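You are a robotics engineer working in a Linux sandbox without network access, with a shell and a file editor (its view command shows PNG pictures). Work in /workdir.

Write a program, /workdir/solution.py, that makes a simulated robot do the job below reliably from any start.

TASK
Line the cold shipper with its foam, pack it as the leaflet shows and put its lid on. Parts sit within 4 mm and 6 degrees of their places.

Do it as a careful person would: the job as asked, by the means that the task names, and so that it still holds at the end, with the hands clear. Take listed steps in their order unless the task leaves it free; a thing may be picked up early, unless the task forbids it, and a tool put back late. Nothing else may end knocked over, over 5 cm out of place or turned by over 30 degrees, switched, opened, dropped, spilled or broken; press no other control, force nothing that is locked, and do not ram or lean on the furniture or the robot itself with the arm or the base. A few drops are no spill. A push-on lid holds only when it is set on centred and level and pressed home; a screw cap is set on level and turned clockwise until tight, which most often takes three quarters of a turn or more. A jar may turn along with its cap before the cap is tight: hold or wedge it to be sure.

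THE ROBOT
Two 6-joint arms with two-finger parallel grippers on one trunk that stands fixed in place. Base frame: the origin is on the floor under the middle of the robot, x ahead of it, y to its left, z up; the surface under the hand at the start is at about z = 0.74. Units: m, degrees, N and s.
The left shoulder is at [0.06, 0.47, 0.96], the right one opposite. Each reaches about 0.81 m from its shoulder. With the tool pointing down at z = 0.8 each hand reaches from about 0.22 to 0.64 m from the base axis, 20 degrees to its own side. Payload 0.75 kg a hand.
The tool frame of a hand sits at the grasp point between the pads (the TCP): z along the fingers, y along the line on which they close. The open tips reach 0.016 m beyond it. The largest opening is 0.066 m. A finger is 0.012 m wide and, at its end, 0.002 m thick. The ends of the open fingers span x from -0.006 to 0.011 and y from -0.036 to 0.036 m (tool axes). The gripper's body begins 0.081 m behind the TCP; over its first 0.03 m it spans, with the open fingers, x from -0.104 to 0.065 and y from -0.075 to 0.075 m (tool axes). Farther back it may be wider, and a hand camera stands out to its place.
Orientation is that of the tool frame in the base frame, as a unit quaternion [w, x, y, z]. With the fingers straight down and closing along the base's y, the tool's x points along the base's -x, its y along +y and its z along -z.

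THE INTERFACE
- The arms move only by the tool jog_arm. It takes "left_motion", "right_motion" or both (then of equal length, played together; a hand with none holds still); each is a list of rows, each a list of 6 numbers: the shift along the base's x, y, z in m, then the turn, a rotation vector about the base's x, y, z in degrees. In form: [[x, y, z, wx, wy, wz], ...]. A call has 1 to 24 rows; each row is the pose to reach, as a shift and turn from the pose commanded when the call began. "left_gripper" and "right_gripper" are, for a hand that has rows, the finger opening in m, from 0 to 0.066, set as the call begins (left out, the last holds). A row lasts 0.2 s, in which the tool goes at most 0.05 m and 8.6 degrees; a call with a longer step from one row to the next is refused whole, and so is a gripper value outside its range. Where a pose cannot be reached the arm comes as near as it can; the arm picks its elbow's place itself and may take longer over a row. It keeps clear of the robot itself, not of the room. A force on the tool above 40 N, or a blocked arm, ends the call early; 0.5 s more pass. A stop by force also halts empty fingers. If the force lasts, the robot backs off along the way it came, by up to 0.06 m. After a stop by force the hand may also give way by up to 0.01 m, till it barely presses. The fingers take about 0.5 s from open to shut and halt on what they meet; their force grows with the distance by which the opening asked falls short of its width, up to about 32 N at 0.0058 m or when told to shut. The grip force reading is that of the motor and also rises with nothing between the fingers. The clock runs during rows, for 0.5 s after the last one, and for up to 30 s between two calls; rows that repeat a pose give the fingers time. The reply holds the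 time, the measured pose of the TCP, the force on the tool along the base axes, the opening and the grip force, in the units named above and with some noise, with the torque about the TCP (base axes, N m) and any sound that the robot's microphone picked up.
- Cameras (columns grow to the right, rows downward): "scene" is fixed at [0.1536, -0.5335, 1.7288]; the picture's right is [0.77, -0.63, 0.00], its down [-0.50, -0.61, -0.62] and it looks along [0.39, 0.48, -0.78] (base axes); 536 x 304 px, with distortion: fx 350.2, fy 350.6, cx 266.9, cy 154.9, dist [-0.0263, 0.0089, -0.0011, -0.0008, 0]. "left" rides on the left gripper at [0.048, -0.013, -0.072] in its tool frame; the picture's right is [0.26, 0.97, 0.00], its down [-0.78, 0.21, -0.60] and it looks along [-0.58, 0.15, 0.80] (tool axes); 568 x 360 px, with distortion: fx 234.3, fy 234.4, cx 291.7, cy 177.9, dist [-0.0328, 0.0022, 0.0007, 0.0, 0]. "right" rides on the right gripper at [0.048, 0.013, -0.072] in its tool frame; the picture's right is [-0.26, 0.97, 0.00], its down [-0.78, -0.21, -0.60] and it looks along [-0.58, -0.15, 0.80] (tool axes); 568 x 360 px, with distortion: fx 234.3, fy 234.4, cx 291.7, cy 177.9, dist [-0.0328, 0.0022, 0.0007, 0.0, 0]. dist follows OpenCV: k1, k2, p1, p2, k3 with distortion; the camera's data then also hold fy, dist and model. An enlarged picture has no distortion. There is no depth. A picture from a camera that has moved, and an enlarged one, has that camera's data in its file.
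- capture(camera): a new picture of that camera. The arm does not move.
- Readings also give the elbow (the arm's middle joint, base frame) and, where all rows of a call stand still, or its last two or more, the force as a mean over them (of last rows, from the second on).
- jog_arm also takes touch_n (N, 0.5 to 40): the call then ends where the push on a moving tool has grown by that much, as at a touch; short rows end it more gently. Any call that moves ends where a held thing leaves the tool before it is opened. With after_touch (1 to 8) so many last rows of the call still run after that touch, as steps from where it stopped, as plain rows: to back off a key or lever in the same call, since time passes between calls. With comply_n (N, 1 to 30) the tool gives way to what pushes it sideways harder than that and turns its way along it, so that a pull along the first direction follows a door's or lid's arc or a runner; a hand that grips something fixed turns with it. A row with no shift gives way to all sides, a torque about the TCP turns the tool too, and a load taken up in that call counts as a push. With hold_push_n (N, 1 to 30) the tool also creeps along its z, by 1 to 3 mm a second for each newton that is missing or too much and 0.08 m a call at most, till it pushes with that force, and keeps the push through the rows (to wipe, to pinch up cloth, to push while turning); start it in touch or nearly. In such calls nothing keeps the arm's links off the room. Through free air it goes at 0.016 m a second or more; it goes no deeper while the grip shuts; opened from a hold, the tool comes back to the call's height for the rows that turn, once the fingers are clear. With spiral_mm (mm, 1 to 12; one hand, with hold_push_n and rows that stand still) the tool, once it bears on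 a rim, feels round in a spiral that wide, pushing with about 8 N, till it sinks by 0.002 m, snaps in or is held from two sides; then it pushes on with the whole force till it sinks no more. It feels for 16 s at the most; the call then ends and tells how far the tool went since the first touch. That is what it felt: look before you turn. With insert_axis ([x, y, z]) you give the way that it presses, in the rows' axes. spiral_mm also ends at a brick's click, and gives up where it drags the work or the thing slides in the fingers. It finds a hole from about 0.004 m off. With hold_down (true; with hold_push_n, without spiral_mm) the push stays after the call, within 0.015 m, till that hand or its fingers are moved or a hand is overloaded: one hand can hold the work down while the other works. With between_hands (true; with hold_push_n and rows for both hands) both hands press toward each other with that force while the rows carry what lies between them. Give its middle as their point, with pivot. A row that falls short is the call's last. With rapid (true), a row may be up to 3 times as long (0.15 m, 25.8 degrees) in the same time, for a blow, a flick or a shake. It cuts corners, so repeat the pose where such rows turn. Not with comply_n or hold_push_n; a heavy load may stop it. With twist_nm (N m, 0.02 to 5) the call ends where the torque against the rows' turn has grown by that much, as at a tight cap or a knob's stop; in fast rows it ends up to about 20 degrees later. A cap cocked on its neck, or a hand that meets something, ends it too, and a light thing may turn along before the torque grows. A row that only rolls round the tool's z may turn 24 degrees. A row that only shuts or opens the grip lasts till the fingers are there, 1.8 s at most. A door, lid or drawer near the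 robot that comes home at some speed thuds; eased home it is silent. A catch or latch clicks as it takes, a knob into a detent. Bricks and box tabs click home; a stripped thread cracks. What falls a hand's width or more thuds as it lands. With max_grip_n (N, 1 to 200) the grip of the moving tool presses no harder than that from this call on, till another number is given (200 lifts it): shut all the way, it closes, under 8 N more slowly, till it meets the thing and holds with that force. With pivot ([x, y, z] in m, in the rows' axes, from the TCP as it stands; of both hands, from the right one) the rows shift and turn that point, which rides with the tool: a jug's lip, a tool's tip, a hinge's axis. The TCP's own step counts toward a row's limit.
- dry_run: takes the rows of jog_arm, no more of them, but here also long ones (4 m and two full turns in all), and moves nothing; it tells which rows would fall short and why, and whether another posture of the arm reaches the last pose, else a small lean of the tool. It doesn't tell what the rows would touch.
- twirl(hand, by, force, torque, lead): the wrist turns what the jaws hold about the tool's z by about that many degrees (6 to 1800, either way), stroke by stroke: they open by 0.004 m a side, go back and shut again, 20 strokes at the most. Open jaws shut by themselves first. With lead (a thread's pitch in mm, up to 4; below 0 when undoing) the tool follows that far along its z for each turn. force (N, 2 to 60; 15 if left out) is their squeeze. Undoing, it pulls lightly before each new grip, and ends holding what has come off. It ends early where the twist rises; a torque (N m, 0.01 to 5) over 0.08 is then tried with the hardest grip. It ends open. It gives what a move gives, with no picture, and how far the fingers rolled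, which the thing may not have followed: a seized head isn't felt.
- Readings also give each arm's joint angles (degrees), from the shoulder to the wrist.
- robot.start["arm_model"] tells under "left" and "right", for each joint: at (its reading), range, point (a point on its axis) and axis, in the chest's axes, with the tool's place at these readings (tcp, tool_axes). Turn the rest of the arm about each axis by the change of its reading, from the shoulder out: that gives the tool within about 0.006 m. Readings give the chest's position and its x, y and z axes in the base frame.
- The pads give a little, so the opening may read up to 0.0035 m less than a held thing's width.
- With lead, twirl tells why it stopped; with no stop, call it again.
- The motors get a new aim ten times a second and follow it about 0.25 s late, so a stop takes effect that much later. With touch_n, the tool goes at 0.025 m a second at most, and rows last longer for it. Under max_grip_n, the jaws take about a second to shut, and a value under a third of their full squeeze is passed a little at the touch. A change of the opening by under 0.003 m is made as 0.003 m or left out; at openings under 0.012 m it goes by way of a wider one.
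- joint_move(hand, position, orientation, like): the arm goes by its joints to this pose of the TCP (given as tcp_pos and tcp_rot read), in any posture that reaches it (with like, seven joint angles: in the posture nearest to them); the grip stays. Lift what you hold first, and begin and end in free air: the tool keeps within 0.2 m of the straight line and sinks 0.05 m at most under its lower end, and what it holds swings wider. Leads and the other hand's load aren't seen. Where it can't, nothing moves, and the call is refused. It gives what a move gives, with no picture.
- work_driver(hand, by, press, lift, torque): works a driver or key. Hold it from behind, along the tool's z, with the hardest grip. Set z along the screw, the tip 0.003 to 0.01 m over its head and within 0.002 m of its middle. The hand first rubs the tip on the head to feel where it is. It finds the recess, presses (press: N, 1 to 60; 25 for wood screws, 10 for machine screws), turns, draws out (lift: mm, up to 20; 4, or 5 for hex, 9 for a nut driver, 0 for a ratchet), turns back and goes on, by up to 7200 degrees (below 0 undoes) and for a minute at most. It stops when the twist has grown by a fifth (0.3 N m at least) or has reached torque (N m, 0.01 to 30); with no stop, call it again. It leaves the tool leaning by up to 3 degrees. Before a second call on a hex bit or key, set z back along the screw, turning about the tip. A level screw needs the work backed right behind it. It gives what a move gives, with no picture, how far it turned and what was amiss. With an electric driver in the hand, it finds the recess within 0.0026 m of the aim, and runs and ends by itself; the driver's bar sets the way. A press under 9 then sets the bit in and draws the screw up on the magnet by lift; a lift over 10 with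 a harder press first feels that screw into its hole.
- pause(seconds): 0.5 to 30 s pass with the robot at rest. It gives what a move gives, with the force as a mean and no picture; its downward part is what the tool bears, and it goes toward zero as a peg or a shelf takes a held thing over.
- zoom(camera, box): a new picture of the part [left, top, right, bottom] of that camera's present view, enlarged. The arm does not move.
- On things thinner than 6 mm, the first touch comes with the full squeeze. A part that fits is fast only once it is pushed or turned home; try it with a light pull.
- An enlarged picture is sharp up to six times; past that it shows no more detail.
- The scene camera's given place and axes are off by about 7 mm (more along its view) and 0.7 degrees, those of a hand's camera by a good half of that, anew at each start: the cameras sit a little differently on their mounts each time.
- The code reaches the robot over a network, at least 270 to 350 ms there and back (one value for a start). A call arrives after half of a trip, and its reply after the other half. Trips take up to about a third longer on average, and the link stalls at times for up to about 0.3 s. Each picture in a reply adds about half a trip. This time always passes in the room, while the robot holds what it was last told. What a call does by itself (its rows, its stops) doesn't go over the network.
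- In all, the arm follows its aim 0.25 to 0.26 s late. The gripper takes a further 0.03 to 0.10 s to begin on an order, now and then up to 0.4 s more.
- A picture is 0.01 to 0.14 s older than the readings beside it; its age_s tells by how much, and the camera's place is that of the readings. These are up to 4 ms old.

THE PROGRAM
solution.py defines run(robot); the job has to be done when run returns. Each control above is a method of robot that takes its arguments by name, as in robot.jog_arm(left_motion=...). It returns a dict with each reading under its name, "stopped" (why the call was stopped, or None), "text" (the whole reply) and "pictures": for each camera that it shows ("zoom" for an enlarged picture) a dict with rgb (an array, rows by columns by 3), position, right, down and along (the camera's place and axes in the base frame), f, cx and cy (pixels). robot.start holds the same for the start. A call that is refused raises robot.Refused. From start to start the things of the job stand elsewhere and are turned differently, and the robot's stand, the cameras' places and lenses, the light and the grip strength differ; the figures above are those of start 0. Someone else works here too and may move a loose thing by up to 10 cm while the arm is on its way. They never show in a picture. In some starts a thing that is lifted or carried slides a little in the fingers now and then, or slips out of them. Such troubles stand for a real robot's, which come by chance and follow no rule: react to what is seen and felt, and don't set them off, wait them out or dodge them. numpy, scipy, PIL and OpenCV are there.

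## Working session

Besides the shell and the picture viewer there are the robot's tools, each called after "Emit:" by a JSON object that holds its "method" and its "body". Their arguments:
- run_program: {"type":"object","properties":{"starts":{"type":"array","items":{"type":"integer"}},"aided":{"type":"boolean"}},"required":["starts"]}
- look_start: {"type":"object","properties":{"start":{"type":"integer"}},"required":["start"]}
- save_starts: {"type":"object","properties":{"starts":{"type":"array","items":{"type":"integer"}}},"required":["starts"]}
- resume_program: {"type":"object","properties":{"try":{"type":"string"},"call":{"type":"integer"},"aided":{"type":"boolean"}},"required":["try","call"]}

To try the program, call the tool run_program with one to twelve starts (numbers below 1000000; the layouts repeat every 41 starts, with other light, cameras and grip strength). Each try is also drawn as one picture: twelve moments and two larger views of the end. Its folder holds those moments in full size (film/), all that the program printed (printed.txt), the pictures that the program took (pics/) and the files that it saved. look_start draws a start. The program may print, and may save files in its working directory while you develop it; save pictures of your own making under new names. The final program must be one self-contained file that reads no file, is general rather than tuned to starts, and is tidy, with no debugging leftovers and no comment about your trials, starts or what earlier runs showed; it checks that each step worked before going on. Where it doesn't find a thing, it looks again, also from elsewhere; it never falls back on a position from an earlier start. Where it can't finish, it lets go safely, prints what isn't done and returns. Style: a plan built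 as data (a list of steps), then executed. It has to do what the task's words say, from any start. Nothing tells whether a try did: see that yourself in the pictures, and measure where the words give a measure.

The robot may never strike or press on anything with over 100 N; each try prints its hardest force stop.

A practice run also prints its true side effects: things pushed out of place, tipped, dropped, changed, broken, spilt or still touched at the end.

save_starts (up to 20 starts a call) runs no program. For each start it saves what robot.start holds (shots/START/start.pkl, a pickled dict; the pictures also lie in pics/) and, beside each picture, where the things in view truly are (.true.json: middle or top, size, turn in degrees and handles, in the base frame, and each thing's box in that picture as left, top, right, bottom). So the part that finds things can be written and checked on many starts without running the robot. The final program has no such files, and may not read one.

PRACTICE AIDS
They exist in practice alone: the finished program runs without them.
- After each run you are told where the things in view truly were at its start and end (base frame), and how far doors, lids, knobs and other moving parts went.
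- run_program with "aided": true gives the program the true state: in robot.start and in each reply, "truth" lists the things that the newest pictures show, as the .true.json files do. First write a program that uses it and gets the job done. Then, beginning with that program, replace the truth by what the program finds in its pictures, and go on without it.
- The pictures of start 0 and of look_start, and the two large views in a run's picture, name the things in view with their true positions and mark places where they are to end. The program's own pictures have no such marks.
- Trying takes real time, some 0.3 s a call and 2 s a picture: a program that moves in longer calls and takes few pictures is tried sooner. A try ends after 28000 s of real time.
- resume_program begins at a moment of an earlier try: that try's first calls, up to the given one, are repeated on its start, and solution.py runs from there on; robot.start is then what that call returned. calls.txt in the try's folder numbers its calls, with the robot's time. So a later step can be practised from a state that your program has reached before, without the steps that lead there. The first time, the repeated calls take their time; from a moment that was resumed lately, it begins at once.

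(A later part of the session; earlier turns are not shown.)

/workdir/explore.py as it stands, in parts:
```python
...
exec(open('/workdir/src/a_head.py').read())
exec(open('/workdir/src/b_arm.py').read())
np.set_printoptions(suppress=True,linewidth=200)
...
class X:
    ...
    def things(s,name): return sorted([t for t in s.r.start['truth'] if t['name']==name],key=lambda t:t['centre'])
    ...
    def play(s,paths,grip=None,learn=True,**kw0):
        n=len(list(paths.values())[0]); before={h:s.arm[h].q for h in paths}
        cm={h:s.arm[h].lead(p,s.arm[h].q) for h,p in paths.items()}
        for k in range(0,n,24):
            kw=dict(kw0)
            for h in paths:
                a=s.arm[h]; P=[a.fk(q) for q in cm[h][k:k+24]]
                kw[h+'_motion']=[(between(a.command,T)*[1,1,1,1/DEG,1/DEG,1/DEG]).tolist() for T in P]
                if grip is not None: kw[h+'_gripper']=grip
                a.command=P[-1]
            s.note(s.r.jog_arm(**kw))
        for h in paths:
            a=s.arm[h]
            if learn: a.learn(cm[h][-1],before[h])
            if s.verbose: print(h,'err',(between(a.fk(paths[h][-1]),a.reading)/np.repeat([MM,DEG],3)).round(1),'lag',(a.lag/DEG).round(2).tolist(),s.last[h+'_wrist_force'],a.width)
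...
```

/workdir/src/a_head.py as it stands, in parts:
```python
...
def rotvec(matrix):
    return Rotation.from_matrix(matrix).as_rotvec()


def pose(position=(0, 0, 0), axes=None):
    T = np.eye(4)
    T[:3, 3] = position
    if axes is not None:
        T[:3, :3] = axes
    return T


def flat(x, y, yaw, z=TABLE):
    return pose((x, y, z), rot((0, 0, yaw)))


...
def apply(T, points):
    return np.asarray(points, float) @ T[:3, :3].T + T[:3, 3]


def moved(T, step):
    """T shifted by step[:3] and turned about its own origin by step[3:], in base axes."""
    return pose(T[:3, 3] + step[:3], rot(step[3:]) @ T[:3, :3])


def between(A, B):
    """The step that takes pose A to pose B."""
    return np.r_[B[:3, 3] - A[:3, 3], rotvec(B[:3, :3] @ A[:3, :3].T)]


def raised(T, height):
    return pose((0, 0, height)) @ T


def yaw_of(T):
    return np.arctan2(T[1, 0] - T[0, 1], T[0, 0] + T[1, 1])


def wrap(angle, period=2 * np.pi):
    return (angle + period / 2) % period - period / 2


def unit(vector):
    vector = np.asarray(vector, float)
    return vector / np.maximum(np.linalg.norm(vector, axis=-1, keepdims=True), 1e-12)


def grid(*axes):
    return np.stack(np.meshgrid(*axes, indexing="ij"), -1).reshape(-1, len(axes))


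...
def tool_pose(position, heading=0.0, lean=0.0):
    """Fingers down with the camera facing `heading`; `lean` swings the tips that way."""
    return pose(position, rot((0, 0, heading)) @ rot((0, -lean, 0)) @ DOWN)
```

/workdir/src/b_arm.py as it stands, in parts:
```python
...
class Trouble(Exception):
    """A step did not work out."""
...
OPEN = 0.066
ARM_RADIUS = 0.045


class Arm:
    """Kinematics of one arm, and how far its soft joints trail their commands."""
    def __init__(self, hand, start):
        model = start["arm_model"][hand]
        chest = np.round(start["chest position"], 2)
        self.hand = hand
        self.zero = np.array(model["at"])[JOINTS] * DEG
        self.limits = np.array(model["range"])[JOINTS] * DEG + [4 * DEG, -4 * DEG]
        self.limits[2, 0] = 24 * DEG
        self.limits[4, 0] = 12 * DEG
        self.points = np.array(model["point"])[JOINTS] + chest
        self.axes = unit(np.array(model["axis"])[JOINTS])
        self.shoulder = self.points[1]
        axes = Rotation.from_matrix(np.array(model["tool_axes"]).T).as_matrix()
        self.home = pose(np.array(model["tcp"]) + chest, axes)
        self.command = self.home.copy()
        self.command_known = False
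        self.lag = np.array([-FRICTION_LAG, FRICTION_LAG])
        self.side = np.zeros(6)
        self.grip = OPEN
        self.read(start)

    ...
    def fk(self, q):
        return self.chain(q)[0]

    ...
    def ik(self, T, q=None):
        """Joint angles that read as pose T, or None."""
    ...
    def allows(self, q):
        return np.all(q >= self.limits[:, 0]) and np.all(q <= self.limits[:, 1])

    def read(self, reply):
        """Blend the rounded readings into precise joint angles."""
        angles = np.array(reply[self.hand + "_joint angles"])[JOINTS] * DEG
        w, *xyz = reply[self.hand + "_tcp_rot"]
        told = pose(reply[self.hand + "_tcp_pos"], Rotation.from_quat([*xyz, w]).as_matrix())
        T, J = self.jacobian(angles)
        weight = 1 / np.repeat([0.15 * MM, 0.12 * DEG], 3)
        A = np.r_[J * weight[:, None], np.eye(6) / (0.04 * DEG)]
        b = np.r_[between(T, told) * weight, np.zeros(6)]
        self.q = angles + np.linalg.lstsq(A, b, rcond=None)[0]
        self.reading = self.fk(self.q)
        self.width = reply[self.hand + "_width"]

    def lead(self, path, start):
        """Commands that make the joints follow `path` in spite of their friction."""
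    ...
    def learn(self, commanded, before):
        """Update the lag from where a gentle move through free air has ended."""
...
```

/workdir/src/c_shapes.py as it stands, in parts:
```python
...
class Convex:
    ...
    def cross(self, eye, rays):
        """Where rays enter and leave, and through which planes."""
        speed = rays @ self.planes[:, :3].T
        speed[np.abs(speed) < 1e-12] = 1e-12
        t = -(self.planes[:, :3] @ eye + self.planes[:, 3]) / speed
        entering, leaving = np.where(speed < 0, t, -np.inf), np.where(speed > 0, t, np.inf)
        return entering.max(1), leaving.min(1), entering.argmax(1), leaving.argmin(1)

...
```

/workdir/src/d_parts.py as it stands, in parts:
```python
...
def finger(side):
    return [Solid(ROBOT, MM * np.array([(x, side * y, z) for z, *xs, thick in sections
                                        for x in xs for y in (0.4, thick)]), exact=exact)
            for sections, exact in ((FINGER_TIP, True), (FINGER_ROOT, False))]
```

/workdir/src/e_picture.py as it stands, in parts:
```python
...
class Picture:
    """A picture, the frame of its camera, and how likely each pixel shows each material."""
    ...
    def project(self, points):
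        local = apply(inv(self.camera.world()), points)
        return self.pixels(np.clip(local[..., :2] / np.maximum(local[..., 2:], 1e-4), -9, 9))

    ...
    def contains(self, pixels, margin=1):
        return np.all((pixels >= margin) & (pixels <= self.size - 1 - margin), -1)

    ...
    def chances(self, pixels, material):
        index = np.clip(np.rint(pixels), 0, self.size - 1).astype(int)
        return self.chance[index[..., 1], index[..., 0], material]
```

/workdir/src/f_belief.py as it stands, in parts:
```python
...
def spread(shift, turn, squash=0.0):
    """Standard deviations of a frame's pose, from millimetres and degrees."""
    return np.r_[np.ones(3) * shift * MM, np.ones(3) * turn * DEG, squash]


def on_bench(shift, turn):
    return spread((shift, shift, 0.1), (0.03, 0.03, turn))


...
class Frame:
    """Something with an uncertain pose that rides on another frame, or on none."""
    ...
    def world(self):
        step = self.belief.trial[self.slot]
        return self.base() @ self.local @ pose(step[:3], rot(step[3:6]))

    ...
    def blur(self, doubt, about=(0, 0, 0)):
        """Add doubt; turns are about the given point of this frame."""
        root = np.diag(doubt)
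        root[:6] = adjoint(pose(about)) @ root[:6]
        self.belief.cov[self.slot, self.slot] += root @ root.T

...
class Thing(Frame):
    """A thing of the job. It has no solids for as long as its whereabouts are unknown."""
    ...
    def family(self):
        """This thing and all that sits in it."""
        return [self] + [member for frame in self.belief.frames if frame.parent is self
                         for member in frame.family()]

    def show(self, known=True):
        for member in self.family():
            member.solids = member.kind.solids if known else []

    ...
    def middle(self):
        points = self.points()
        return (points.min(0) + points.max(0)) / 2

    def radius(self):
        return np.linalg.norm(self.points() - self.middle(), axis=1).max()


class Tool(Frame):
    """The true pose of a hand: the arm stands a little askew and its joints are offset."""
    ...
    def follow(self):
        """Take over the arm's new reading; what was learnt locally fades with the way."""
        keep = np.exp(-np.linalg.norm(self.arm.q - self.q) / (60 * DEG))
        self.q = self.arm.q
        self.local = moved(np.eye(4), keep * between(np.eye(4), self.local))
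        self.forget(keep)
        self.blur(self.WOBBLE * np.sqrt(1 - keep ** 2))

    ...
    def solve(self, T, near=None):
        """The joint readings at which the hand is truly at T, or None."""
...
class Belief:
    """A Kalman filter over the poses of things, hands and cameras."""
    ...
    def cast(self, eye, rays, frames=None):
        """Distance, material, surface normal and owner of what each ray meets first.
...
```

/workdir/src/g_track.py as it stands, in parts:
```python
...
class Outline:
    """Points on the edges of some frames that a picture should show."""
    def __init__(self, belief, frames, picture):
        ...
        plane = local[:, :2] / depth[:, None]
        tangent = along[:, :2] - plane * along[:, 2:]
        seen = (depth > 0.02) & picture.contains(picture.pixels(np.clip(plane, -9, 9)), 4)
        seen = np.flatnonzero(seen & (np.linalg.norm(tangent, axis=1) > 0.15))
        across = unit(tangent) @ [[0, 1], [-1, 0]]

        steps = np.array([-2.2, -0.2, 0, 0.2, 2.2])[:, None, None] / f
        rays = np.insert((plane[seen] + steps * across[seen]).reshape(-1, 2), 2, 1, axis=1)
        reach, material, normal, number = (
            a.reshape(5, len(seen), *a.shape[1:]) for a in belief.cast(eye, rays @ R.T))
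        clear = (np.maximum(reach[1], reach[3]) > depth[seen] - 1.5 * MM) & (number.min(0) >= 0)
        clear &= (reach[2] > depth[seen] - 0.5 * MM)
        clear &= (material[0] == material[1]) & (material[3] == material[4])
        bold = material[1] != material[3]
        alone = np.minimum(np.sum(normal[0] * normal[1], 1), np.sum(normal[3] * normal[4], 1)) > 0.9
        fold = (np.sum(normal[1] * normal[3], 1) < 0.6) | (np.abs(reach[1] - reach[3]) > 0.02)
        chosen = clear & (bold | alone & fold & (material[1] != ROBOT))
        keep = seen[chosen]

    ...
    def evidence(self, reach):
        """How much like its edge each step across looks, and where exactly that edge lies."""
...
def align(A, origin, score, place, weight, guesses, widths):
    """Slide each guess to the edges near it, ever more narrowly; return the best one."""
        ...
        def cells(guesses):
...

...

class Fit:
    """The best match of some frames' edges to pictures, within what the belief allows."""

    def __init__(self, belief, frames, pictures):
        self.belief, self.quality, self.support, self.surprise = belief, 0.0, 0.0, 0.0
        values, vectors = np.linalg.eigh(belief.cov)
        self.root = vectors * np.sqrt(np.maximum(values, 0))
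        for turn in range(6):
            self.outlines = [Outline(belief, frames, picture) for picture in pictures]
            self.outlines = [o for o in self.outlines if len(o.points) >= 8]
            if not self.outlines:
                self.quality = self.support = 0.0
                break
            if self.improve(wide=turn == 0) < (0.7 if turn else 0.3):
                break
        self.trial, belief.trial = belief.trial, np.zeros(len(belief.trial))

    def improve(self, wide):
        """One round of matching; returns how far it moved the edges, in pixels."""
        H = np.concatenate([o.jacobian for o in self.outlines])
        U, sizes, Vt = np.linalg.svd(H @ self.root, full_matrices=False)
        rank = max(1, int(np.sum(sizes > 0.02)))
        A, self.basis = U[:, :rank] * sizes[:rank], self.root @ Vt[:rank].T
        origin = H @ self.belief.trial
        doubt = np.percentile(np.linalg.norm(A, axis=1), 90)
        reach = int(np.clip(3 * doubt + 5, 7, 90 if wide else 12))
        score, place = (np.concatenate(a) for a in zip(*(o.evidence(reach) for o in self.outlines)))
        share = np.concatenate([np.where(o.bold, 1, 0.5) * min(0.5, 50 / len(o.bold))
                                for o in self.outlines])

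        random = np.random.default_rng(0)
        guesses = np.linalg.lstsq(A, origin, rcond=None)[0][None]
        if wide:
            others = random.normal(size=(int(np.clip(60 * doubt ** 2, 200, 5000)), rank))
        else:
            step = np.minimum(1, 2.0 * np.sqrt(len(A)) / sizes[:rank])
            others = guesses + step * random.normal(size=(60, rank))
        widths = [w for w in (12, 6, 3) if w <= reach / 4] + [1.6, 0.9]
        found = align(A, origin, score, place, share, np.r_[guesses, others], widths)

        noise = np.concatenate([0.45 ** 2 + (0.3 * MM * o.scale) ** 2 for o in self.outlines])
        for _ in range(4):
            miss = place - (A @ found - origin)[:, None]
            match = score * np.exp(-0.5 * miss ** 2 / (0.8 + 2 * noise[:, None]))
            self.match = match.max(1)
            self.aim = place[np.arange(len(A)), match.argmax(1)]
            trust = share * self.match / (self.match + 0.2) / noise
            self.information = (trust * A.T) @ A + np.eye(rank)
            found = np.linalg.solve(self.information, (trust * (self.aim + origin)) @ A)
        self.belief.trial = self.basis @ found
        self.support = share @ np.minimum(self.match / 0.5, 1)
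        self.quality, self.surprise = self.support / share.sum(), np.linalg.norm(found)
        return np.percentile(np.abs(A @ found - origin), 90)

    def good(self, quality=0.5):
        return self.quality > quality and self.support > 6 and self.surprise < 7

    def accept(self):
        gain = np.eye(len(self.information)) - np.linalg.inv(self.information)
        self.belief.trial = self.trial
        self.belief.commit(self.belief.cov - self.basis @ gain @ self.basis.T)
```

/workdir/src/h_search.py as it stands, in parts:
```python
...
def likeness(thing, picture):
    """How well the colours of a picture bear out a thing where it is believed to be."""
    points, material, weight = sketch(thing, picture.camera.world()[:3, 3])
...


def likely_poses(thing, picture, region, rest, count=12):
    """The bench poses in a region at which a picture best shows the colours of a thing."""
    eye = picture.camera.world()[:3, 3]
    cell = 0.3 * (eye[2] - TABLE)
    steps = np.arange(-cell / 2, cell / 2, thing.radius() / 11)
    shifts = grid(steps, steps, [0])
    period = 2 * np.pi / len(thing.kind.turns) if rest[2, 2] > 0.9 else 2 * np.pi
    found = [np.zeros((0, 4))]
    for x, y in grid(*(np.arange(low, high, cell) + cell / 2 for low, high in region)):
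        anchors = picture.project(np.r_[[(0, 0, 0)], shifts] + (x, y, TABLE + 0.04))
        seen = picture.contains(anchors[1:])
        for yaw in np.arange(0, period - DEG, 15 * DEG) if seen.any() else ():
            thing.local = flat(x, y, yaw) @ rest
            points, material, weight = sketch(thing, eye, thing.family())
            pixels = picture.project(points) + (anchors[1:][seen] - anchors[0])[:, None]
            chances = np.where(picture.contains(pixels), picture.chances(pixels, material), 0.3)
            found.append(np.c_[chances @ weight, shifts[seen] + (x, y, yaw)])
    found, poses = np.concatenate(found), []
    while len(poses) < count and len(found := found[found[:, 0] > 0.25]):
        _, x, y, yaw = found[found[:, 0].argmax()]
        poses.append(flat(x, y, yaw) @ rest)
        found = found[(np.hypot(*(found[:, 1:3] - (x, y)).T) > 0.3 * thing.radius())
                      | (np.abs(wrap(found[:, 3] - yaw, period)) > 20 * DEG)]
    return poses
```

```bash
cd /workdir
python3 - <<'E'
s=open('src/g_track.py').read()
s='\n'+s
s=s.replace('reach, material, normal, number = (','reach, material, normal, met = (').replace('(number.min(0) >= 0)','(met.min(0) >= 0)')
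a=s.index('class Fit:')
s=s[:a]+'''class Fit:
    """The best match of some frames' edges to pictures, within what the belief allows."""

    def __init__(self, belief, frames, pictures, within=0.025):
        self.belief, self.frames = belief, frames
        self.quality = self.support = self.surprise = self.weakest = 0.0
        values, vectors = np.linalg.eigh(belief.cov)
        self.root = vectors * np.sqrt(np.maximum(values, 0))
        for turn in range(7):
            self.outlines = [Outline(belief, frames, picture) for picture in pictures]
            self.outlines = [o for o in self.outlines if len(o.points) >= 8]
            if not self.outlines:
                self.quality = self.support = 0.0
                break
            if self.improve(0 if turn else within) < (0.7 if turn else 0.3):
                break
        self.trial, belief.trial = belief.trial, np.zeros(len(belief.trial))

    def gather(self, name):
        return np.concatenate([getattr(outline, name) for outline in self.outlines])

    def improve(self, within):
        """One round of matching; returns how far it moved the edges, in pixels."""
        H, scale = self.gather("jacobian"), self.gather("scale")
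        U, sizes, Vt = np.linalg.svd(H @ self.root, full_matrices=False)
        rank = max(1, int(np.sum(sizes > 0.02)))
        A, self.basis = U[:, :rank] * sizes[:rank], self.root @ Vt[:rank].T
        origin = H @ self.belief.trial
        step = np.minimum(1, max(2, within * np.median(scale)) * np.sqrt(len(A)) / sizes[:rank])
        doubt = np.percentile(np.linalg.norm(A * step, axis=1), 90)
        reach = int(np.clip(3 * doubt + 5, 7, 90 if within else 12))
        score, place = (np.concatenate(a) for a in zip(*(o.evidence(reach) for o in self.outlines)))
        share = np.concatenate([np.where(o.bold, 1, 0.5) * min(0.5, 50 / len(o.bold))
                                for o in self.outlines])

        guess = np.linalg.lstsq(A, origin, rcond=None)[0][None]
        count = int(np.clip(60 * doubt ** 2, 200, 4000)) if within else 60
        others = guess + step * np.random.default_rng(0).normal(size=(count, rank))
        widths = [w for w in (12, 6, 3) if w <= reach / 4] + [1.6, 0.9]
        found = align(A, origin, score, place, share, np.r_[guess, others], widths)

        noise = 0.45 ** 2 + (0.3 * MM * scale) ** 2
        for _ in range(4):
            miss = place - (A @ found - origin)[:, None]
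            match = score * np.exp(-0.5 * miss ** 2 / (0.8 + 2 * noise[:, None]))
            self.match = match.max(1)
            aim = place[np.arange(len(A)), match.argmax(1)]
            trust = share * self.match / (self.match + 0.2) / noise
            self.information = (trust * A.T) @ A + np.eye(rank)
            found = np.linalg.solve(self.information, (trust * (aim + origin)) @ A)
        self.belief.trial = self.basis @ found

        matched = share * np.minimum(self.match / 0.5, 1)
        self.support, self.surprise = matched.sum(), np.linalg.norm(found)
        self.quality = self.support / share.sum()
        facing = (unit(self.gather("pull")[:, :2]) @ [np.cos(AROUND), np.sin(AROUND)]) ** 4
        self.weakest = np.min((matched @ facing + 0.5) / (share @ facing + 0.5))
        return np.percentile(np.abs(A @ found - origin), 90)

    def good(self, quality=0.55):
        """Most edges were found, and so were the edges of every direction."""
        return (self.quality > quality and self.weakest > quality - 0.2
                and self.support > 6 and self.surprise < 7)

'''+s[s.index('    def accept(self)'):]
open('src/g_track.py','w').write(s)
s=open('src/h_search.py').read()
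s=s.replace('''    found = [np.zeros((0, 4))]
''','''    thing.local = rest
    height = TABLE + thing.middle()[2]
    materials = list({solid.material for member in thing.family() for solid in member.solids})
    found = [np.zeros((0, 4))]
''').replace('''(x, y, TABLE + 0.04))
        seen = picture.contains(anchors[1:])
''','''(x, y, height))
        around = anchors[1:, None, None] + grid([-3, 0, 3], [-3, 0, 3])[:, None]
        seen = picture.contains(anchors[1:]) & (picture.chances(around, materials).max((1, 2)) > 0.6)
''')
s+='''

class Bench:
    """Where the bench top is, and where other things than those of the job stand on it."""

    CELL = 0.008
    AXES = np.arange(0.1, 1.0, CELL), np.arange(-0.72, 0.72, CELL)

    def __init__(self):
        self.cells = grid(*self.AXES, [TABLE])
        self.votes = np.zeros([len(axis) for axis in self.AXES])

    def add(self, picture):
        eye, pixels = picture.camera.world()[:3, 3], picture.project(self.cells)
        seen = np.flatnonzero(picture.contains(pixels))
        seen = seen[picture.camera.belief.cast(eye, self.cells[seen] - eye)[3] == 0]
        bare, dark = (picture.chances(pixels[seen], material) for material in (BENCH, ROBOT))
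        self.votes.flat[seen] += 3 * bare + dark - 1

    def index(self, points):
        return (points[..., :2] - self.cells[0, :2]) / self.CELL

    def hull(self, points):
        corners = cv2.convexHull(np.rint(16 * self.index(points)[:, ::-1]).astype(np.int32))
        return cv2.fillConvexPoly(np.zeros(self.votes.shape, np.uint8), corners, 1, shift=4) > 0

    def distance(self, mask, points):
        """How far points lie outside the cells of a mask; below zero inside it."""
        signed = ndimage.distance_transform_edt(~mask) - ndimage.distance_transform_edt(mask)
        signed = self.CELL * (signed - np.sign(signed) / 2)
        return ndimage.map_coordinates(signed, np.moveaxis(self.index(points), -1, 0), order=1,
                                       mode="nearest")

    def margins(self, points, things):
        """How far points are from the bench's edge, from the things, and from anything else."""
        bare = ndimage.binary_opening(self.votes > 0.8, iterations=2)
        labels, _ = ndimage.label(bare)
        bare &= np.bincount(labels.ravel())[labels] > 100
        taken = np.any([self.hull(thing.points()) for thing in things], 0)
        top = self.hull(self.cells[(bare | taken).ravel()])
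        clutter = ndimage.binary_opening(top & (self.votes < -0.5), iterations=2)
        clutter[0] = True
        return [self.distance(mask, points) for mask in (~top, taken, clutter)]
'''
open('src/h_search.py','w').write(s)
s=open('src/b_arm.py').read()
s=s.replace("        self.command_known = False\n","").replace("        self.grip = OPEN\n","").replace('ARM_RADIUS = 0.045\n','ARM_RADIUS = 0.045\nWRIST = 0.2    # from the wrist to the tool\'s centre\nREACH = 0.596  # from the shoulder to the wrist, at most\n')
open('src/b_arm.py','w').write(s)
E
cat > src/i_hand.py <<'E'


# ---------------------------------------------------------------- moving a hand

def camera_pose(data):
    axes = Rotation.from_matrix(np.c_[data["right"], data["down"], data["along"]])
    return pose(data["position"], axes.as_matrix())


def hand_points(opening):
    """Points on the fingers, and points on the gripper's body, in the tool frame."""
    def on_edges(solids):
        ends = np.concatenate([solid.body.ends for solid in solids])
        return np.unique(np.linspace(ends[:, 0], ends[:, 1], 4).reshape(-1, 3).round(5), axis=0)
    fingers = [on_edges(finger(side)) + (0, side * opening / 2, 0) for side in (-1, 1)]
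    return np.concatenate(fingers), on_edges(GRIPPER)


class Hand:
    """Moves one hand through true poses."""

    FAST, SLOW, CREEP = 0.022, 0.008, 0.004  # metres a row
    OUTLINE = np.concatenate(hand_points(OPEN))

    def __init__(self, robot, belief, name):
        self.robot, self.name, self.other = robot, name, None
        self.arm = Arm(name, robot.start)
        self.tool = Tool(belief, self.arm)
        self.fingers = [Frame(belief, "finger", np.eye(4), spread(0, 0), self.tool, finger(side))
                        for side in (-1, 1)]
        mount = inv(self.arm.home) @ camera_pose(robot.start["pictures"][name])
        self.camera = Frame(belief, name, mount, spread(3, 0.4), self.tool)
        self.load = None
        self.take_in(robot.start)

    def take_in(self, reply):
        self.reply = reply
        self.arm.read(reply)
        self.tool.follow()
        for side, frame in zip((-1, 1), self.fingers):
            frame.put(pose((0, side * self.arm.width / 2, 0)), spread(0.15, 0.05), self.tool)

    def call(self, control, **arguments):
        try:
            reply = control(**arguments)
        except self.robot.Refused as refusal:
            raise Trouble(f"a move of the {self.name} hand was refused: {refusal}") from None
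        self.take_in(reply)
        self.other.take_in(reply)
        return reply

    def anchor(self):
        """Command the present pose outright, so that relative moves have a known origin."""
        T = self.arm.fk(self.arm.q + self.arm.lag.mean(0))
        *xyz, w = Rotation.from_matrix(T[:3, :3]).as_quat().tolist()
        self.arm.command = T
        self.call(self.robot.joint_move, hand=self.name, position=T[:3, 3].tolist(),
                  orientation=[w, *xyz], like=self.reply[self.name + "_joint angles"])

    def jog(self, commands, opening=None, **options):
        """Send commanded poses, in steps and calls of a size that the robot takes."""
        poses = [self.arm.command]
        for T in commands:
            last, step = poses[-1], between(poses[-1], T)
            count = 1 + int(max(np.linalg.norm(step[:3]) / 0.048, np.linalg.norm(step[3:]) / 0.14))
            poses += [moved(last, step * (k + 1) / count) for k in range(count)]
        if opening is not None:
            options[self.name + "_gripper"] = float(np.clip(opening, 0, OPEN))
        for part in np.array_split(poses[1:], (len(poses) + 22) // 24):
            rows = [between(self.arm.command, T) / np.repeat([1, DEG], 3) for T in part]
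            options[self.name + "_motion"] = np.array(rows).tolist()
            reply = self.call(self.robot.jog_arm, **options)
            self.arm.command = part[-1]
            if reply["stopped"] or np.linalg.norm((part[-1] - self.arm.reading)[:3, 3]) > 0.075:
                self.anchor()
                raise Trouble(f"the {self.name} hand was stopped: {reply['stopped']}")

    def shoulder(self):
        return self.tool.parent.world()[:3, 3]

    def within_reach(self, T):
        """The pose, leant towards the shoulder by as little as the arm's length asks for."""
        to = self.shoulder() - T[:3, 3]
        far = np.linalg.norm(to)
        most = np.arccos(np.clip((WRIST ** 2 + far ** 2 - REACH ** 2) / (2 * WRIST * far), -1, 1))
        lean = max(np.arccos(-T[:3, 2] @ to / far) - most, 0)
        return moved(T, np.r_[0, 0, 0, lean * unit(np.cross(to, T[:3, 2]))])

    def joints(self, T, near=None):
        q = self.tool.solve(self.within_reach(T), near)
        if q is None:
            raise Trouble(f"the {self.name} hand cannot reach {T[:3, 3].round(3)}")
        return q

    def line(self, T, pace):
        """Joint angles along the straight way to a pose, with a gentle start and end."""
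        here, first, last = self.tool.world(), self.arm.q, self.joints(T)
        change = self.tool.at(last) @ inv(here)
        way = last - first
        rough = np.sign(self.arm.axes[0, 2]) * (way[0] - way[5])
        turn = rough + wrap(yaw_of(change) - rough)
        tilt = rotvec(rot((0, 0, -turn)) @ change[:3, :3])
        shift = T[:3, 3] - here[:3, 3]
        size = max(np.linalg.norm(shift), 0.25 * max(np.abs(way).max(), abs(turn)))
        shares = np.linspace(0, 1, 3 + int(size / pace))[1:]
        return [self.joints(pose(here[:3, 3] + t * shift,
                                 rot((0, 0, t * turn)) @ rot(t * tilt) @ here[:3, :3]),
                            first + t * way)
                for t in shares ** 2 * (3 - 2 * shares)]

    def glide(self, T, pace=SLOW, opening=None, free=True):
        """Go straight to a pose; return the step that is still missing."""
        before = self.arm.q
        commands = self.arm.lead(self.line(T, pace), before)
        self.jog([self.arm.fk(q) for q in commands], opening)
        if free:
            self.arm.learn(commands[-1], before)
        return between(self.tool.world(), self.within_reach(T))

    def settle(self, T, tolerance=1.0 * MM):
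        """Go to a pose through free air and correct what friction leaves over."""
        for _ in range(4):
            miss = self.glide(T)
            if np.linalg.norm(miss * [1, 1, 0.5, 0.1, 0.1, 0.1]) < tolerance:
                break

    def outline(self):
        """Points of the hand and its load, in the tool frame."""
        if self.load is None:
            return self.OUTLINE
        return np.r_[self.OUTLINE, apply(inv(self.tool.world()), self.load.points())]

    def above(self, T, floor):
        """The pose, raised till the hand and its load are above some height."""
        for _ in range(3):
            T = raised(T, max(0, floor - apply(self.within_reach(T), self.outline())[:, 2].min()))
        return T

    def travel(self, T, floor, opening=None):
        """Go up, across at no less than some height, and down to a pose."""
        here = self.tool.world()
        start, end = self.above(here, floor), self.above(T, floor)
        if start[2, 3] > here[2, 3] + 5 * MM:
            self.glide(start, self.FAST)
        self.glide(end, self.FAST, opening)
        if end[2, 3] > T[2, 3] + 5 * MM:
            self.glide(T, self.FAST)

    def close(self, force):
        self.jog([self.arm.command] * 2, 0, max_grip_n=force)
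        return self.arm.width

    def open(self, opening):
        self.jog([self.arm.command] * 2, opening)
E
cat > src/j_world.py <<'E'


# ---------------------------------------------------------------- looking at the bench

WORK_AREA = (0.22, 0.86), (-0.56, 0.58)
NUDGE = on_bench(1.5, 0.7)
SHOVE = on_bench(12, 6)


class World:
    """The hands, the cameras and the things, and the looking that keeps track of them."""

    def __init__(self, robot):
        self.robot, self.belief, self.bench = robot, Belief(), Bench()
        self.hands = left, right = [Hand(robot, self.belief, name) for name in HANDS]
        left.other, right.other = right, left
        self.scene = Frame(self.belief, "scene", camera_pose(robot.start["pictures"]["scene"]),
                           spread((6, 6, 10), 0.6))
        self.lenses = {camera: Picture(robot.start["pictures"][camera.name], camera)
                       for camera in (self.scene, left.camera, right.camera)}
        kinds = RACK, PAD, SHIPPER, LID, BRICK, BRICK, JAR, JAR, LONG, LONG, SHORT, SHORT
        self.things = [Thing(self.belief, kind.name, kind) for kind in kinds]
        self.rack, _, self.shipper = self.things[:3]
        for thing, (x, y) in zip(self.things[-4:], RACK_SLOTS.values()):
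            thing.put(pose((x * MM, y * MM, 0)), spread((0.6, 0.6, 0.2), (0.5, 0.1, 0.4)), self.rack)

    def standing(self, without=None):
        """The things that are known to stand on the bench."""
        return [thing for thing in self.things
                if thing.solids and thing.parent is None and thing is not without]

    def capture(self, camera):
        picture = Picture(self.robot.capture(camera=camera.name)["pictures"][camera.name], camera)
        for hand in self.hands:
            if hand.camera is camera and hand.load is None:
                fit = Fit(self.belief, hand.fingers, [picture])
                if fit.good():
                    fit.accept()
        return picture

    def zoom(self, camera, *things, margin=0.03):
        """An enlarged picture of some things, in a list that is empty if they are out of view."""
        lens, points = self.lenses[camera], np.concatenate([thing.points() for thing in things])
        pixels = lens.project(points)
        room = margin * lens.f[0] / np.linalg.norm(points.mean(0) - camera.world()[:3, 3])
        low, high = np.clip([pixels.min(0) - room, pixels.max(0) + room], 0, lens.size).astype(int)
        if np.min(high - low) < 16:
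            return []
        reply = self.robot.zoom(camera=camera.name, box=[*low.tolist(), *high.tolist()])
        return [Picture(reply["pictures"]["zoom"], camera)]

    def track(self, thing, pictures, *doubts, about=(0, 0, 0), quality=0.55):
        """Fit a thing to pictures, with each added doubt in turn till it fits well."""
        cov, best = self.belief.cov, None
        for doubt in doubts or [spread(0, 0)]:
            self.belief.cov = cov.copy()
            thing.blur(doubt, about)
            fit = Fit(self.belief, thing.family(), pictures)
            if fit.good(quality) and (best is None or fit.quality > best[0].quality + 0.08):
                best = fit, self.belief.cov
            if fit.good(0.8):
                break
        self.belief.cov = best[1] if best else cov
        if best:
            best[0].accept()
        return best is not None

    def overlaps(self, thing):
        """Whether the middle of a thing lies where another one stands."""
        for other in self.standing(thing):
            hull = cv2.convexHull(other.points()[:, :2].astype(np.float32))
            if cv2.pointPolygonTest(hull, thing.middle()[:2].tolist(), True) > -5 * MM:
                return True
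        return False

    def search(self, thing, picture, region=WORK_AREA, rest=np.eye(4)):
        """Look for a thing all over a picture; its edges have to confirm what its colours hint."""
        doubt = spread((30, 30, 0.1), (0.03, 0.03, 10))
        thing.put(thing.local, doubt)
        thing.show()
        poses, spots = likely_poses(thing, picture, region, rest), 0
        while poses and spots < 4:
            near = [np.linalg.norm(T[:3, 3] - poses[0][:3, 3]) < 0.035 for T in poses]
            tries, poses = ([T for T, n in zip(poses, near) if n == side] for side in (True, False))
            thing.local = tries[0]
            if self.overlaps(thing):
                continue
            spots += 1
            pictures, fits = self.zoom(picture.camera, thing, margin=0.04), []
            for T in tries[:3]:
                thing.local = T
                fit = Fit(self.belief, thing.family(), pictures, within=0.008)
                self.belief.trial = fit.trial
                if fit.good(0.62) and likeness(thing, picture) > 0.35 and not self.overlaps(thing):
                    fits.append((fit.quality, len(fits), T, fit))
                self.belief.trial = np.zeros(len(fit.trial))
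            if fits:
                _, _, thing.local, fit = max(fits)
                fit.accept()
                return True
        thing.show(False)
        return False

    def floor(self, hand, T):
        """The height that a hand and its load have to keep on their way to a pose."""
        way = np.linspace(hand.tool.world()[:2, 3], T[:2, 3], 20)
        low = apply(T, hand.outline()) - T[:3, 3]
        sweep = np.linalg.norm(low[low[:, 2] < 0.11, :2], axis=1).max()
        tops = [TABLE + (0.04 if all(thing.solids for thing in self.things) else 0.12)]
        for thing in self.standing(hand.load):
            if np.linalg.norm(way - thing.middle()[:2], axis=1).min() < thing.radius() + sweep:
                tops.append(thing.points()[:, 2].max())
        return max(tops) + 0.022

    def travel(self, hand, T, opening=None):
        """Take a hand to a pose over the things, with the other hand out of its way."""
        self.make_room(hand, T[:3, 3])
        hand.travel(T, self.floor(hand, T), opening)

    def make_room(self, hand, point):
        side = np.sign(hand.arm.shoulder[1])
        away = hand.other.tool.world()[:2, 3] - point[:2]
        if np.linalg.norm(away) < 0.28 or side * away[1] > -0.2:
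            self.watch(hand.other, point)

    def watch(self, hand, point, distance=0.32, lean=15 * DEG):
        """Hold a hand back from a point, on its own side, with its camera facing that way."""
        shoulder = hand.arm.shoulder[:2]
        back = unit(unit(shoulder - point[:2]) + (0, 0.6 * np.sign(shoulder[1])))
        post = point[:2] + distance * back - shoulder
        post = shoulder + unit(post) * np.clip(np.linalg.norm(post), 0.32, 0.56)
        x, y = point[:2] - post
        T = tool_pose((*post, 1.0), np.arctan2(y, x), lean)
        if np.linalg.norm(between(hand.tool.world(), T) * np.repeat([1, 0.1], 3)) > 0.03:
            hand.travel(T, self.floor(hand, T), OPEN)

    def views(self):
        """Pictures of the whole bench: by the scene camera, then by the hands from all over."""
        for hand in self.hands:
            side = np.sign(hand.arm.shoulder[1])
            hand.travel(tool_pose((0.24, side * 0.7, 1.02), side * 50 * DEG), TABLE + 0.2)
        yield self.capture(self.scene)
        for x, y, heading in (0.3, 0.2, -15), (0.28, 0.38, 0), (0.45, 0.36, -70), (0.45, 0.16, 40):
            for hand in self.hands:
                side = np.sign(hand.arm.shoulder[1])
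                hand.travel(tool_pose((x, side * y, 1.05), side * heading * DEG), TABLE + 0.2)
                yield self.capture(hand.camera)

    def survey(self):
        """Find every thing whose place is unknown, and map the bench."""
        for count, picture in enumerate(self.views()):
            for thing in self.standing():
                self.track(thing, [picture], quality=0.7)
            for thing in self.things:
                if not thing.solids and thing.parent is None:
                    self.search(thing, picture)
            missing = sorted({thing.name for thing in self.things if not thing.solids})
            self.bench.add(picture)
            if not missing and count >= 2:
                return
        raise Trouble("not found: " + ", ".join(missing))

    def locate(self, thing, *pictures):
        """Update a standing thing from pictures; returns False if it had to be searched for."""
        if self.track(thing, pictures, NUDGE, SHOVE):
            return True
        region = [(middle - 0.14, middle + 0.14) for middle in thing.middle()[:2]]
        for camera in [self.scene] + [hand.camera for hand in self.hands]:
            if self.search(thing, self.capture(camera), region):
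                return False
        raise Trouble(f"the {thing.name} is not where it was")
E
cat > build.py <<'E'
import glob,sys
s=''.join(open(f).read() for f in sorted(glob.glob('/workdir/src/*.py')))
for extra in sys.argv[1:]: s+='\n\n'+open(f'/workdir/{extra}.py').read()
open('/workdir/solution.py','w').write(s); print(len(s.split('\n')),'lines')
E
cat > dev.py <<'E'
# ---- dev instrumentation
import time,pickle,os,traceback
np.set_printoptions(suppress=True,linewidth=200)
class DEV: truth={}; log=open('log.txt','w',buffering=1); n=0; calls=0; world=None; t0=time.time(); moves=[]; clock=0
def LOG(*a): print('[%d %.0f]'%(DEV.calls,DEV.clock),*a,file=DEV.log)
TN={'cold shipper':SHIPPER,'foam floor pad':PAD,'long foam panel':LONG,'short foam panel':SHORT,'ice brick':BRICK,'frozen pesto jar':JAR,'shipper lid':LID}
U6=np.repeat([MM,DEG],3)
def F(v,n=1): return '('+' '.join('%.*f'%(n,x) for x in np.ravel(v))+')'
def terr(th):
    if not isinstance(th,Thing): return ''
    c=apply(th.world(),(0,0,th.kind.size[2]/2)); ts=[t for t in DEV.truth if TN.get(t['name']) is th.kind and 'centre' in t]
    if not ts: return ''
    t=min(ts,key=lambda t:np.linalg.norm(c-t['centre']))
    return 'err%s yaw %.1f tilt %.1f/%s'%(F((c-t['centre'])/MM),wrap(yaw_of(th.world())-(t['yaw']+90*(th.kind is BRICK))*DEG,2*np.pi/len(th.kind.turns))/DEG*(th.kind is not JAR),np.arccos(min(1,th.world()[2,2]))/DEG,t.get('tilt'))
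class Spy:
    def __init__(s,r): s.r=r; s.start=r.start; s.Refused=r.Refused
    def __getattr__(s,n):
        def f(**kw):
            r=getattr(s.r,n)(**kw); DEV.calls+=1; DEV.clock=r.get('clock',DEV.clock)
            if r.get('truth') and r.get('pictures'): DEV.truth=r['truth']
            ex=[l for l in r['text'].split('\n') if l and not l.startswith(('left_','right_','chest','clock','left joints','right joints'))]
            if ex and n not in('capture','zoom') and not ex[0].startswith('The arm went'): LOG('TEXT',n,ex)
            return r
        return f
def patch(cls,name):
    def deco(f):
        old=getattr(cls,name); setattr(cls,name,lambda self,*a,**k:f(old,self,*a,**k))
    return deco
os.makedirs('v',exist_ok=True)
@patch(Picture,'__init__')
def _(old,self,data,camera):
    old(self,data,camera); self.id=DEV.n; DEV.n+=1; self.data=data; self.over=np.array(data['rgb'],np.uint8)
    cv2.imwrite('v/%03d.jpg'%self.id,self.over[...,::-1])
@patch(Fit,'__init__')
def _(old,self,belief,frames,pictures,**k):
    old(self,belief,frames,pictures,**k)
    if frames[0].name=='finger' and self.good(): return
    belief.trial=self.trial; e=terr(frames[0]); belief.trial=np.zeros(len(self.trial))
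    LOG('  fit',frames[0].name,['%s%d'%(p.camera.name[0],p.id) for p in pictures],'q%.2f w%.2f s%.0f z%.1f'%(self.quality,self.weakest,self.support,self.surprise),'' if self.good() else 'BAD','d'+F(self.trial[frames[0].slot][:6]/U6),'sq%.2f'%(frames[0].squash+self.trial[frames[0].slot][6]) if frames[0].squash else '',e)
    if not self.good(0.7) and self.support>0 and os.path.exists('/workdir/DUMP'):
        pickle.dump((belief,frames,[(p.data,p.camera) for p in pictures],k),open('v/f%03d_%s.pkl'%(pictures[0].id,frames[0].name.replace(' ','_')),'wb'))
    j=0
    for o in self.outlines:
        m=self.match[j:j+len(o.points)]; j+=len(m); p=o.picture
        for u,mm,b in zip(p.pixels(o.plane),m,o.bold): cv2.circle(p.over,tuple(int(v) for v in u*16),12,((255,255,0) if b else (0,255,255)) if mm>0.25 else (255,0,0),-1,cv2.LINE_AA,4)
        cv2.imwrite('v/%03d.jpg'%p.id,p.over[...,::-1])
@patch(Hand,'glide')
def _(old,self,T,*a,**k):
    q0=self.arm.q; p0=self.tool.world(); m=old(self,T,*a,**k)
    LOG(' glide',self.name[0],F(T[:3,3]/MM,0),'by',F((T-p0)[:3,3]/MM,0),'miss',F(m/U6),'F',F(self.reply[self.name+'_wrist_force'],0),'w%.1f'%(self.arm.width/MM))
    DEV.moves.append((self.name,q0,self.joints(T),self.arm.ik(self.arm.command,self.arm.q),self.arm.q,k.get('free',True),self.load and self.load.name))
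    return m
@patch(World,'search')
def _(old,self,thing,picture,*a,**k):
    r=old(self,thing,picture,*a,**k); LOG('search',thing.name,picture.id,r,*(('like %.2f'%likeness(thing,picture),F(thing.world()[:2,3],3),'%.0f'%(yaw_of(thing.world())/DEG),terr(thing)) if r else ())); return r
@patch(World,'__init__')
def _(old,self,r): DEV.world=self; old(self,r)
_print=print
def print(*a,**k):
    _print(*a,**k)
    if 'file' not in k: LOG('PRINT',*a)
_run=globals().get('run')
def run(robot):
    try: _run(Spy(robot))
    except Exception: print(traceback.format_exc())
    pickle.dump(DEV.moves,open('moves.pkl','wb'))
    print('calls',DEV.calls,'pics',DEV.n,'clock %.0f real %.0f cpu %.0f'%(DEV.clock,time.time()-DEV.t0,time.process_time()))
E
cat > t_survey.py <<'E'
def _run(robot):
    w=World(robot)
    for h in w.hands: h.anchor()
    try: w.survey()
    except Trouble as e: print(e)
    DEV.truth=robot.start['truth']
    for t in w.things: LOG('FINAL',t.name,terr(t))
    for h in w.hands: h.robot=None; h.reply=None
    w.robot=None; w.lenses=None
    pickle.dump(dict(votes=w.bench.votes,things=[t.world() for t in w.things]),open('world.pkl','wb'))
E
python3 build.py dev t_survey
```

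```text
1371 lines
```

Emit:
{"method": "run_program", "body": {"starts": [18,7,23,5], "aided": true}}

```text
start 18: the program ran to its end; ended at 43 s after 18 calls; force stops 0; side effects: none; picture: runs/010_start18/film.png
truly, at the start (base frame, m): cold shipper middle [0.422, 0.121, 0.781], turned -27.0 degrees; foam floor pad middle [0.348, 0.395, 0.784], turned -80.0 degrees; long foam panel middle [0.59, 0.38, 0.788], turned -90.0 degrees; short foam panel middle [0.48, 0.444, 0.788], turned -90.0 degrees; ice brick middle [0.421, -0.082, 0.784], turned -69.0 degrees; frozen pesto jar middle [0.355, -0.406, 0.781], turned -16.0 degrees; long foam panel middle [0.535, 0.38, 0.788], turned -90.0 degrees; short foam panel middle [0.48, 0.316, 0.788], turned -90.0 degrees; ice brick middle [0.326, -0.184, 0.784], turned -80.0 degrees; frozen pesto jar middle [0.335, -0.276, 0.781], turned 144.0 degrees; shipper lid middle [0.62, -0.248, 0.768], turned 157.0 degrees; cold shipper leaflet middle [0.804, 0.13, 0.873], turned -87.0 degrees
truly, at the end (base frame, m): cold shipper middle [0.422, 0.121, 0.781], turned -27.0 degrees; foam floor pad middle [0.348, 0.395, 0.784], turned -80.0 degrees; long foam panel middle [0.59, 0.38, 0.788], turned -90.0 degrees; short foam panel middle [0.48, 0.444, 0.788], turned -90.0 degrees; ice brick middle [0.421, -0.082, 0.784], turned -69.0 degrees; frozen pesto jar middle [0.355, -0.406, 0.781], turned -16.0 degrees; long foam panel middle [0.535, 0.38, 0.788], turned -90.0 degrees; short foam panel middle [0.48, 0.316, 0.788], turned -90.0 degrees; ice brick middle [0.326, -0.184, 0.784], turned -80.0 degrees; frozen pesto jar middle [0.335, -0.276, 0.781], turned 144.0 degrees; shipper lid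 middle [0.62, -0.248, 0.768], turned 157.0 degrees; frozen sausage stromboli middle [0.475, -0.458, 0.756], turned -87.0 degrees
truly, parts that move: brown pizza box lid flap turns from 90 (shut) to 0 (open) degrees: 0 at the start, 0 to 0 on the way, 0 at the end; brown pizza box left lid wing turns from 90 (shut) to 0 (open) degrees: 0 at the start, 0 to 0 on the way, 0 at the end; brown pizza box lid turns from 90 (shut) to 0 (open) degrees: -0 at the start, -0 to -0 on the way, -0 at the end; brown pizza box left back ear turns from 90 (shut) to 0 (open) degrees: 0 at the start, 0 to 0 on the way, 0 at the end; brown pizza box back wall turns from 90 (shut) to 0 (open) degrees: -0 at the start, -0 to -0 on the way, -0 at the end; brown pizza box left side turns from 90 (shut) to 0 (open) degrees: 0 at the start, 0 to 0 on the way, 0 at the end
calls 18 pics 14 clock 42 real 35 cpu 11

start 7: the program ran to its end; ended at 83 s after 48 calls; force stops 0; side effects: none; picture: runs/010_start7/film.png
truly, at the start (base frame, m): cold shipper middle [0.51, -0.012, 0.781], turned -98.0 degrees; foam floor pad middle [0.368, 0.26, 0.784], turned -90.0 degrees; long foam panel middle [0.59, 0.28, 0.788], turned -90.0 degrees; short foam panel middle [0.48, 0.344, 0.788], turned -90.0 degrees; ice brick middle [0.344, -0.202, 0.784], turned -84.0 degrees; frozen pesto jar middle [0.376, -0.377, 0.781], turned -167.0 degrees; long foam panel middle [0.535, 0.28, 0.788], turned -90.0 degrees; short foam panel middle [0.48, 0.216, 0.788], turned -90.0 degrees; ice brick middle [0.393, -0.264, 0.784], turned -81.0 degrees; frozen pesto jar middle [0.358, -0.124, 0.781], turned 100.0 degrees; shipper lid middle [0.566, -0.347, 0.768], turned -91.0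 degrees
truly, at the end (base frame, m): cold shipper middle [0.51, -0.012, 0.781], turned -98.0 degrees; foam floor pad middle [0.368, 0.26, 0.784], turned -90.0 degrees; long foam panel middle [0.59, 0.28, 0.788], turned -90.0 degrees; short foam panel middle [0.48, 0.344, 0.788], turned -90.0 degrees; ice brick middle [0.344, -0.202, 0.784], turned -84.0 degrees; frozen pesto jar middle [0.376, -0.377, 0.781], turned -167.0 degrees; long foam panel middle [0.535, 0.28, 0.788], turned -90.0 degrees; short foam panel middle [0.48, 0.216, 0.788], turned -90.0 degrees; ice brick middle [0.393, -0.264, 0.784], turned -81.0 degrees; frozen pesto jar middle [0.358, -0.124, 0.781], turned 100.0 degrees; shipper lid middle [0.566, -0.347, 0.768], turned -91.0 degrees
truly, parts that move: brown pizza box lid flap turns from 90 (shut) to 0 (open) degrees: 0 at the start, 0 to 0 on the way, 0 at the end; brown pizza box left lid wing turns from 90 (shut) to 0 (open) degrees: 0 at the start, 0 to 0 on the way, 0 at the end; brown pizza box lid turns from 90 (shut) to 0 (open) degrees: -0 at the start, -0 to -0 on the way, -0 at the end; brown pizza box back wall turns from 90 (shut) to 0 (open) degrees: -0 at the start, -0 to -0 on the way, -0 at the end
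calls 48 pics 43 clock 72 real 81 cpu 36

start 23: the program ran to its end; ended at 42 s after 18 calls; force stops 0; side effects: none; picture: runs/010_start23/film.png
truly, at the start (base frame, m): cold shipper middle [0.437, 0.115, 0.781], turned -8.0 degrees; foam floor pad middle [0.391, 0.341, 0.784], turned -92.0 degrees; long foam panel middle [0.64, 0.33, 0.788], turned -90.0 degrees; short foam panel middle [0.53, 0.394, 0.788], turned -90.0 degrees; ice brick middle [0.477, -0.059, 0.784], turned -75.0 degrees; frozen pesto jar middle [0.64, 0.044, 0.781], turned -36.0 degrees; long foam panel middle [0.585, 0.33, 0.788], turned -90.0 degrees; short foam panel middle [0.53, 0.266, 0.788], turned -90.0 degrees; ice brick middle [0.459, -0.13, 0.784], turned -123.0 degrees; frozen pesto jar middle [0.317, -0.226, 0.781], turned -90.0 degrees; shipper lid middle [0.612, -0.274, 0.768], turned -82.0 degrees
truly, at the end (base frame, m): cold shipper middle [0.437, 0.115, 0.781], turned -8.0 degrees; foam floor pad middle [0.391, 0.341, 0.784], turned -92.0 degrees; long foam panel middle [0.64, 0.33, 0.788], turned -90.0 degrees; short foam panel middle [0.53, 0.394, 0.788], turned -90.0 degrees; ice brick middle [0.477, -0.059, 0.784], turned -75.0 degrees; frozen pesto jar middle [0.64, 0.044, 0.781], turned -36.0 degrees; long foam panel middle [0.585, 0.33, 0.788], turned -90.0 degrees; short foam panel middle [0.53, 0.266, 0.788], turned -90.0 degrees; ice brick middle [0.459, -0.13, 0.784], turned -123.0 degrees; frozen pesto jar middle [0.317, -0.226, 0.781], turned -90.0 degrees; shipper lid middle [0.612, -0.274, 0.768], turned -82.0 degrees
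truly, parts that move: brown pizza box lid flap turns from 90 (shut) to 0 (open) degrees: 0 at the start, 0 to 0 on the way, 0 at the end; brown pizza box left lid wing turns from 90 (shut) to 0 (open) degrees: 0 at the start, 0 to 0 on the way, 0 at the end; brown pizza box lid turns from 90 (shut) to 0 (open) degrees: -0 at the start, -0 to -0 on the way, -0 at the end; brown pizza box back wall turns from 90 (shut) to 0 (open) degrees: -0 at the start, -0 to -0 on the way, -0 at the end
calls 18 pics 14 clock 41 real 35 cpu 12

start 5: the program ran to its end; ended at 43 s after 19 calls; force stops 0; side effects: none; picture: runs/010_start5/film.png
truly, at the start (base frame, m): cold shipper middle [0.538, 0.046, 0.781], turned 1.0 degrees; foam floor pad middle [0.445, 0.405, 0.784], turned -86.0 degrees; long foam panel middle [0.69, 0.38, 0.788], turned -90.0 degrees; short foam panel middle [0.58, 0.444, 0.788], turned -90.0 degrees; ice brick middle [0.432, -0.109, 0.784], turned -87.0 degrees; frozen pesto jar middle [0.494, -0.257, 0.781], turned -96.0 degrees; long foam panel middle [0.635, 0.38, 0.788], turned -90.0 degrees; short foam panel middle [0.58, 0.316, 0.788], turned -90.0 degrees; ice brick middle [0.462, -0.171, 0.784], turned -75.0 degrees; frozen pesto jar middle [0.405, -0.309, 0.781], turned 90.0 degrees; shipper lid middle [0.631, -0.243, 0.768], turned -93.0 degrees
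truly, at the end (base frame, m): cold shipper middle [0.538, 0.046, 0.781], turned 1.0 degrees; foam floor pad middle [0.445, 0.405, 0.784], turned -86.0 degrees; long foam panel middle [0.69, 0.38, 0.788], turned -90.0 degrees; short foam panel middle [0.58, 0.444, 0.788], turned -90.0 degrees; ice brick middle [0.432, -0.109, 0.784], turned -87.0 degrees; frozen pesto jar middle [0.494, -0.257, 0.781], turned -96.0 degrees; long foam panel middle [0.635, 0.38, 0.788], turned -90.0 degrees; short foam panel middle [0.58, 0.316, 0.788], turned -90.0 degrees; ice brick middle [0.462, -0.171, 0.784], turned -75.0 degrees; frozen pesto jar middle [0.405, -0.309, 0.781], turned 90.0 degrees; shipper lid middle [0.631, -0.243, 0.768], turned -93.0 degrees
truly, parts that move: brown pizza box lid flap turns from 90 (shut) to 0 (open) degrees: 0 at the start, 0 to 0 on the way, 0 at the end; brown pizza box left lid wing turns from 90 (shut) to 0 (open) degrees: 0 at the start, 0 to 0 on the way, 0 at the end; brown pizza box lid turns from 90 (shut) to 0 (open) degrees: -0 at the start, -0 to -0 on the way, -0 at the end; brown pizza box left back ear turns from 90 (shut) to 0 (open) degrees: 0 at the start, 0 to 0 on the way, 0 at the end; brown pizza box left side turns from 90 (shut) to 0 (open) degrees: 0 at the start, 0 to 0 on the way, 0 at the end; brown pizza box back wall turns from 90 (shut) to 0 (open) degrees: -0 at the start, -0 to -0 on the way, -0 at the end
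calls 19 pics 14 clock 42 real 34 cpu 10
```

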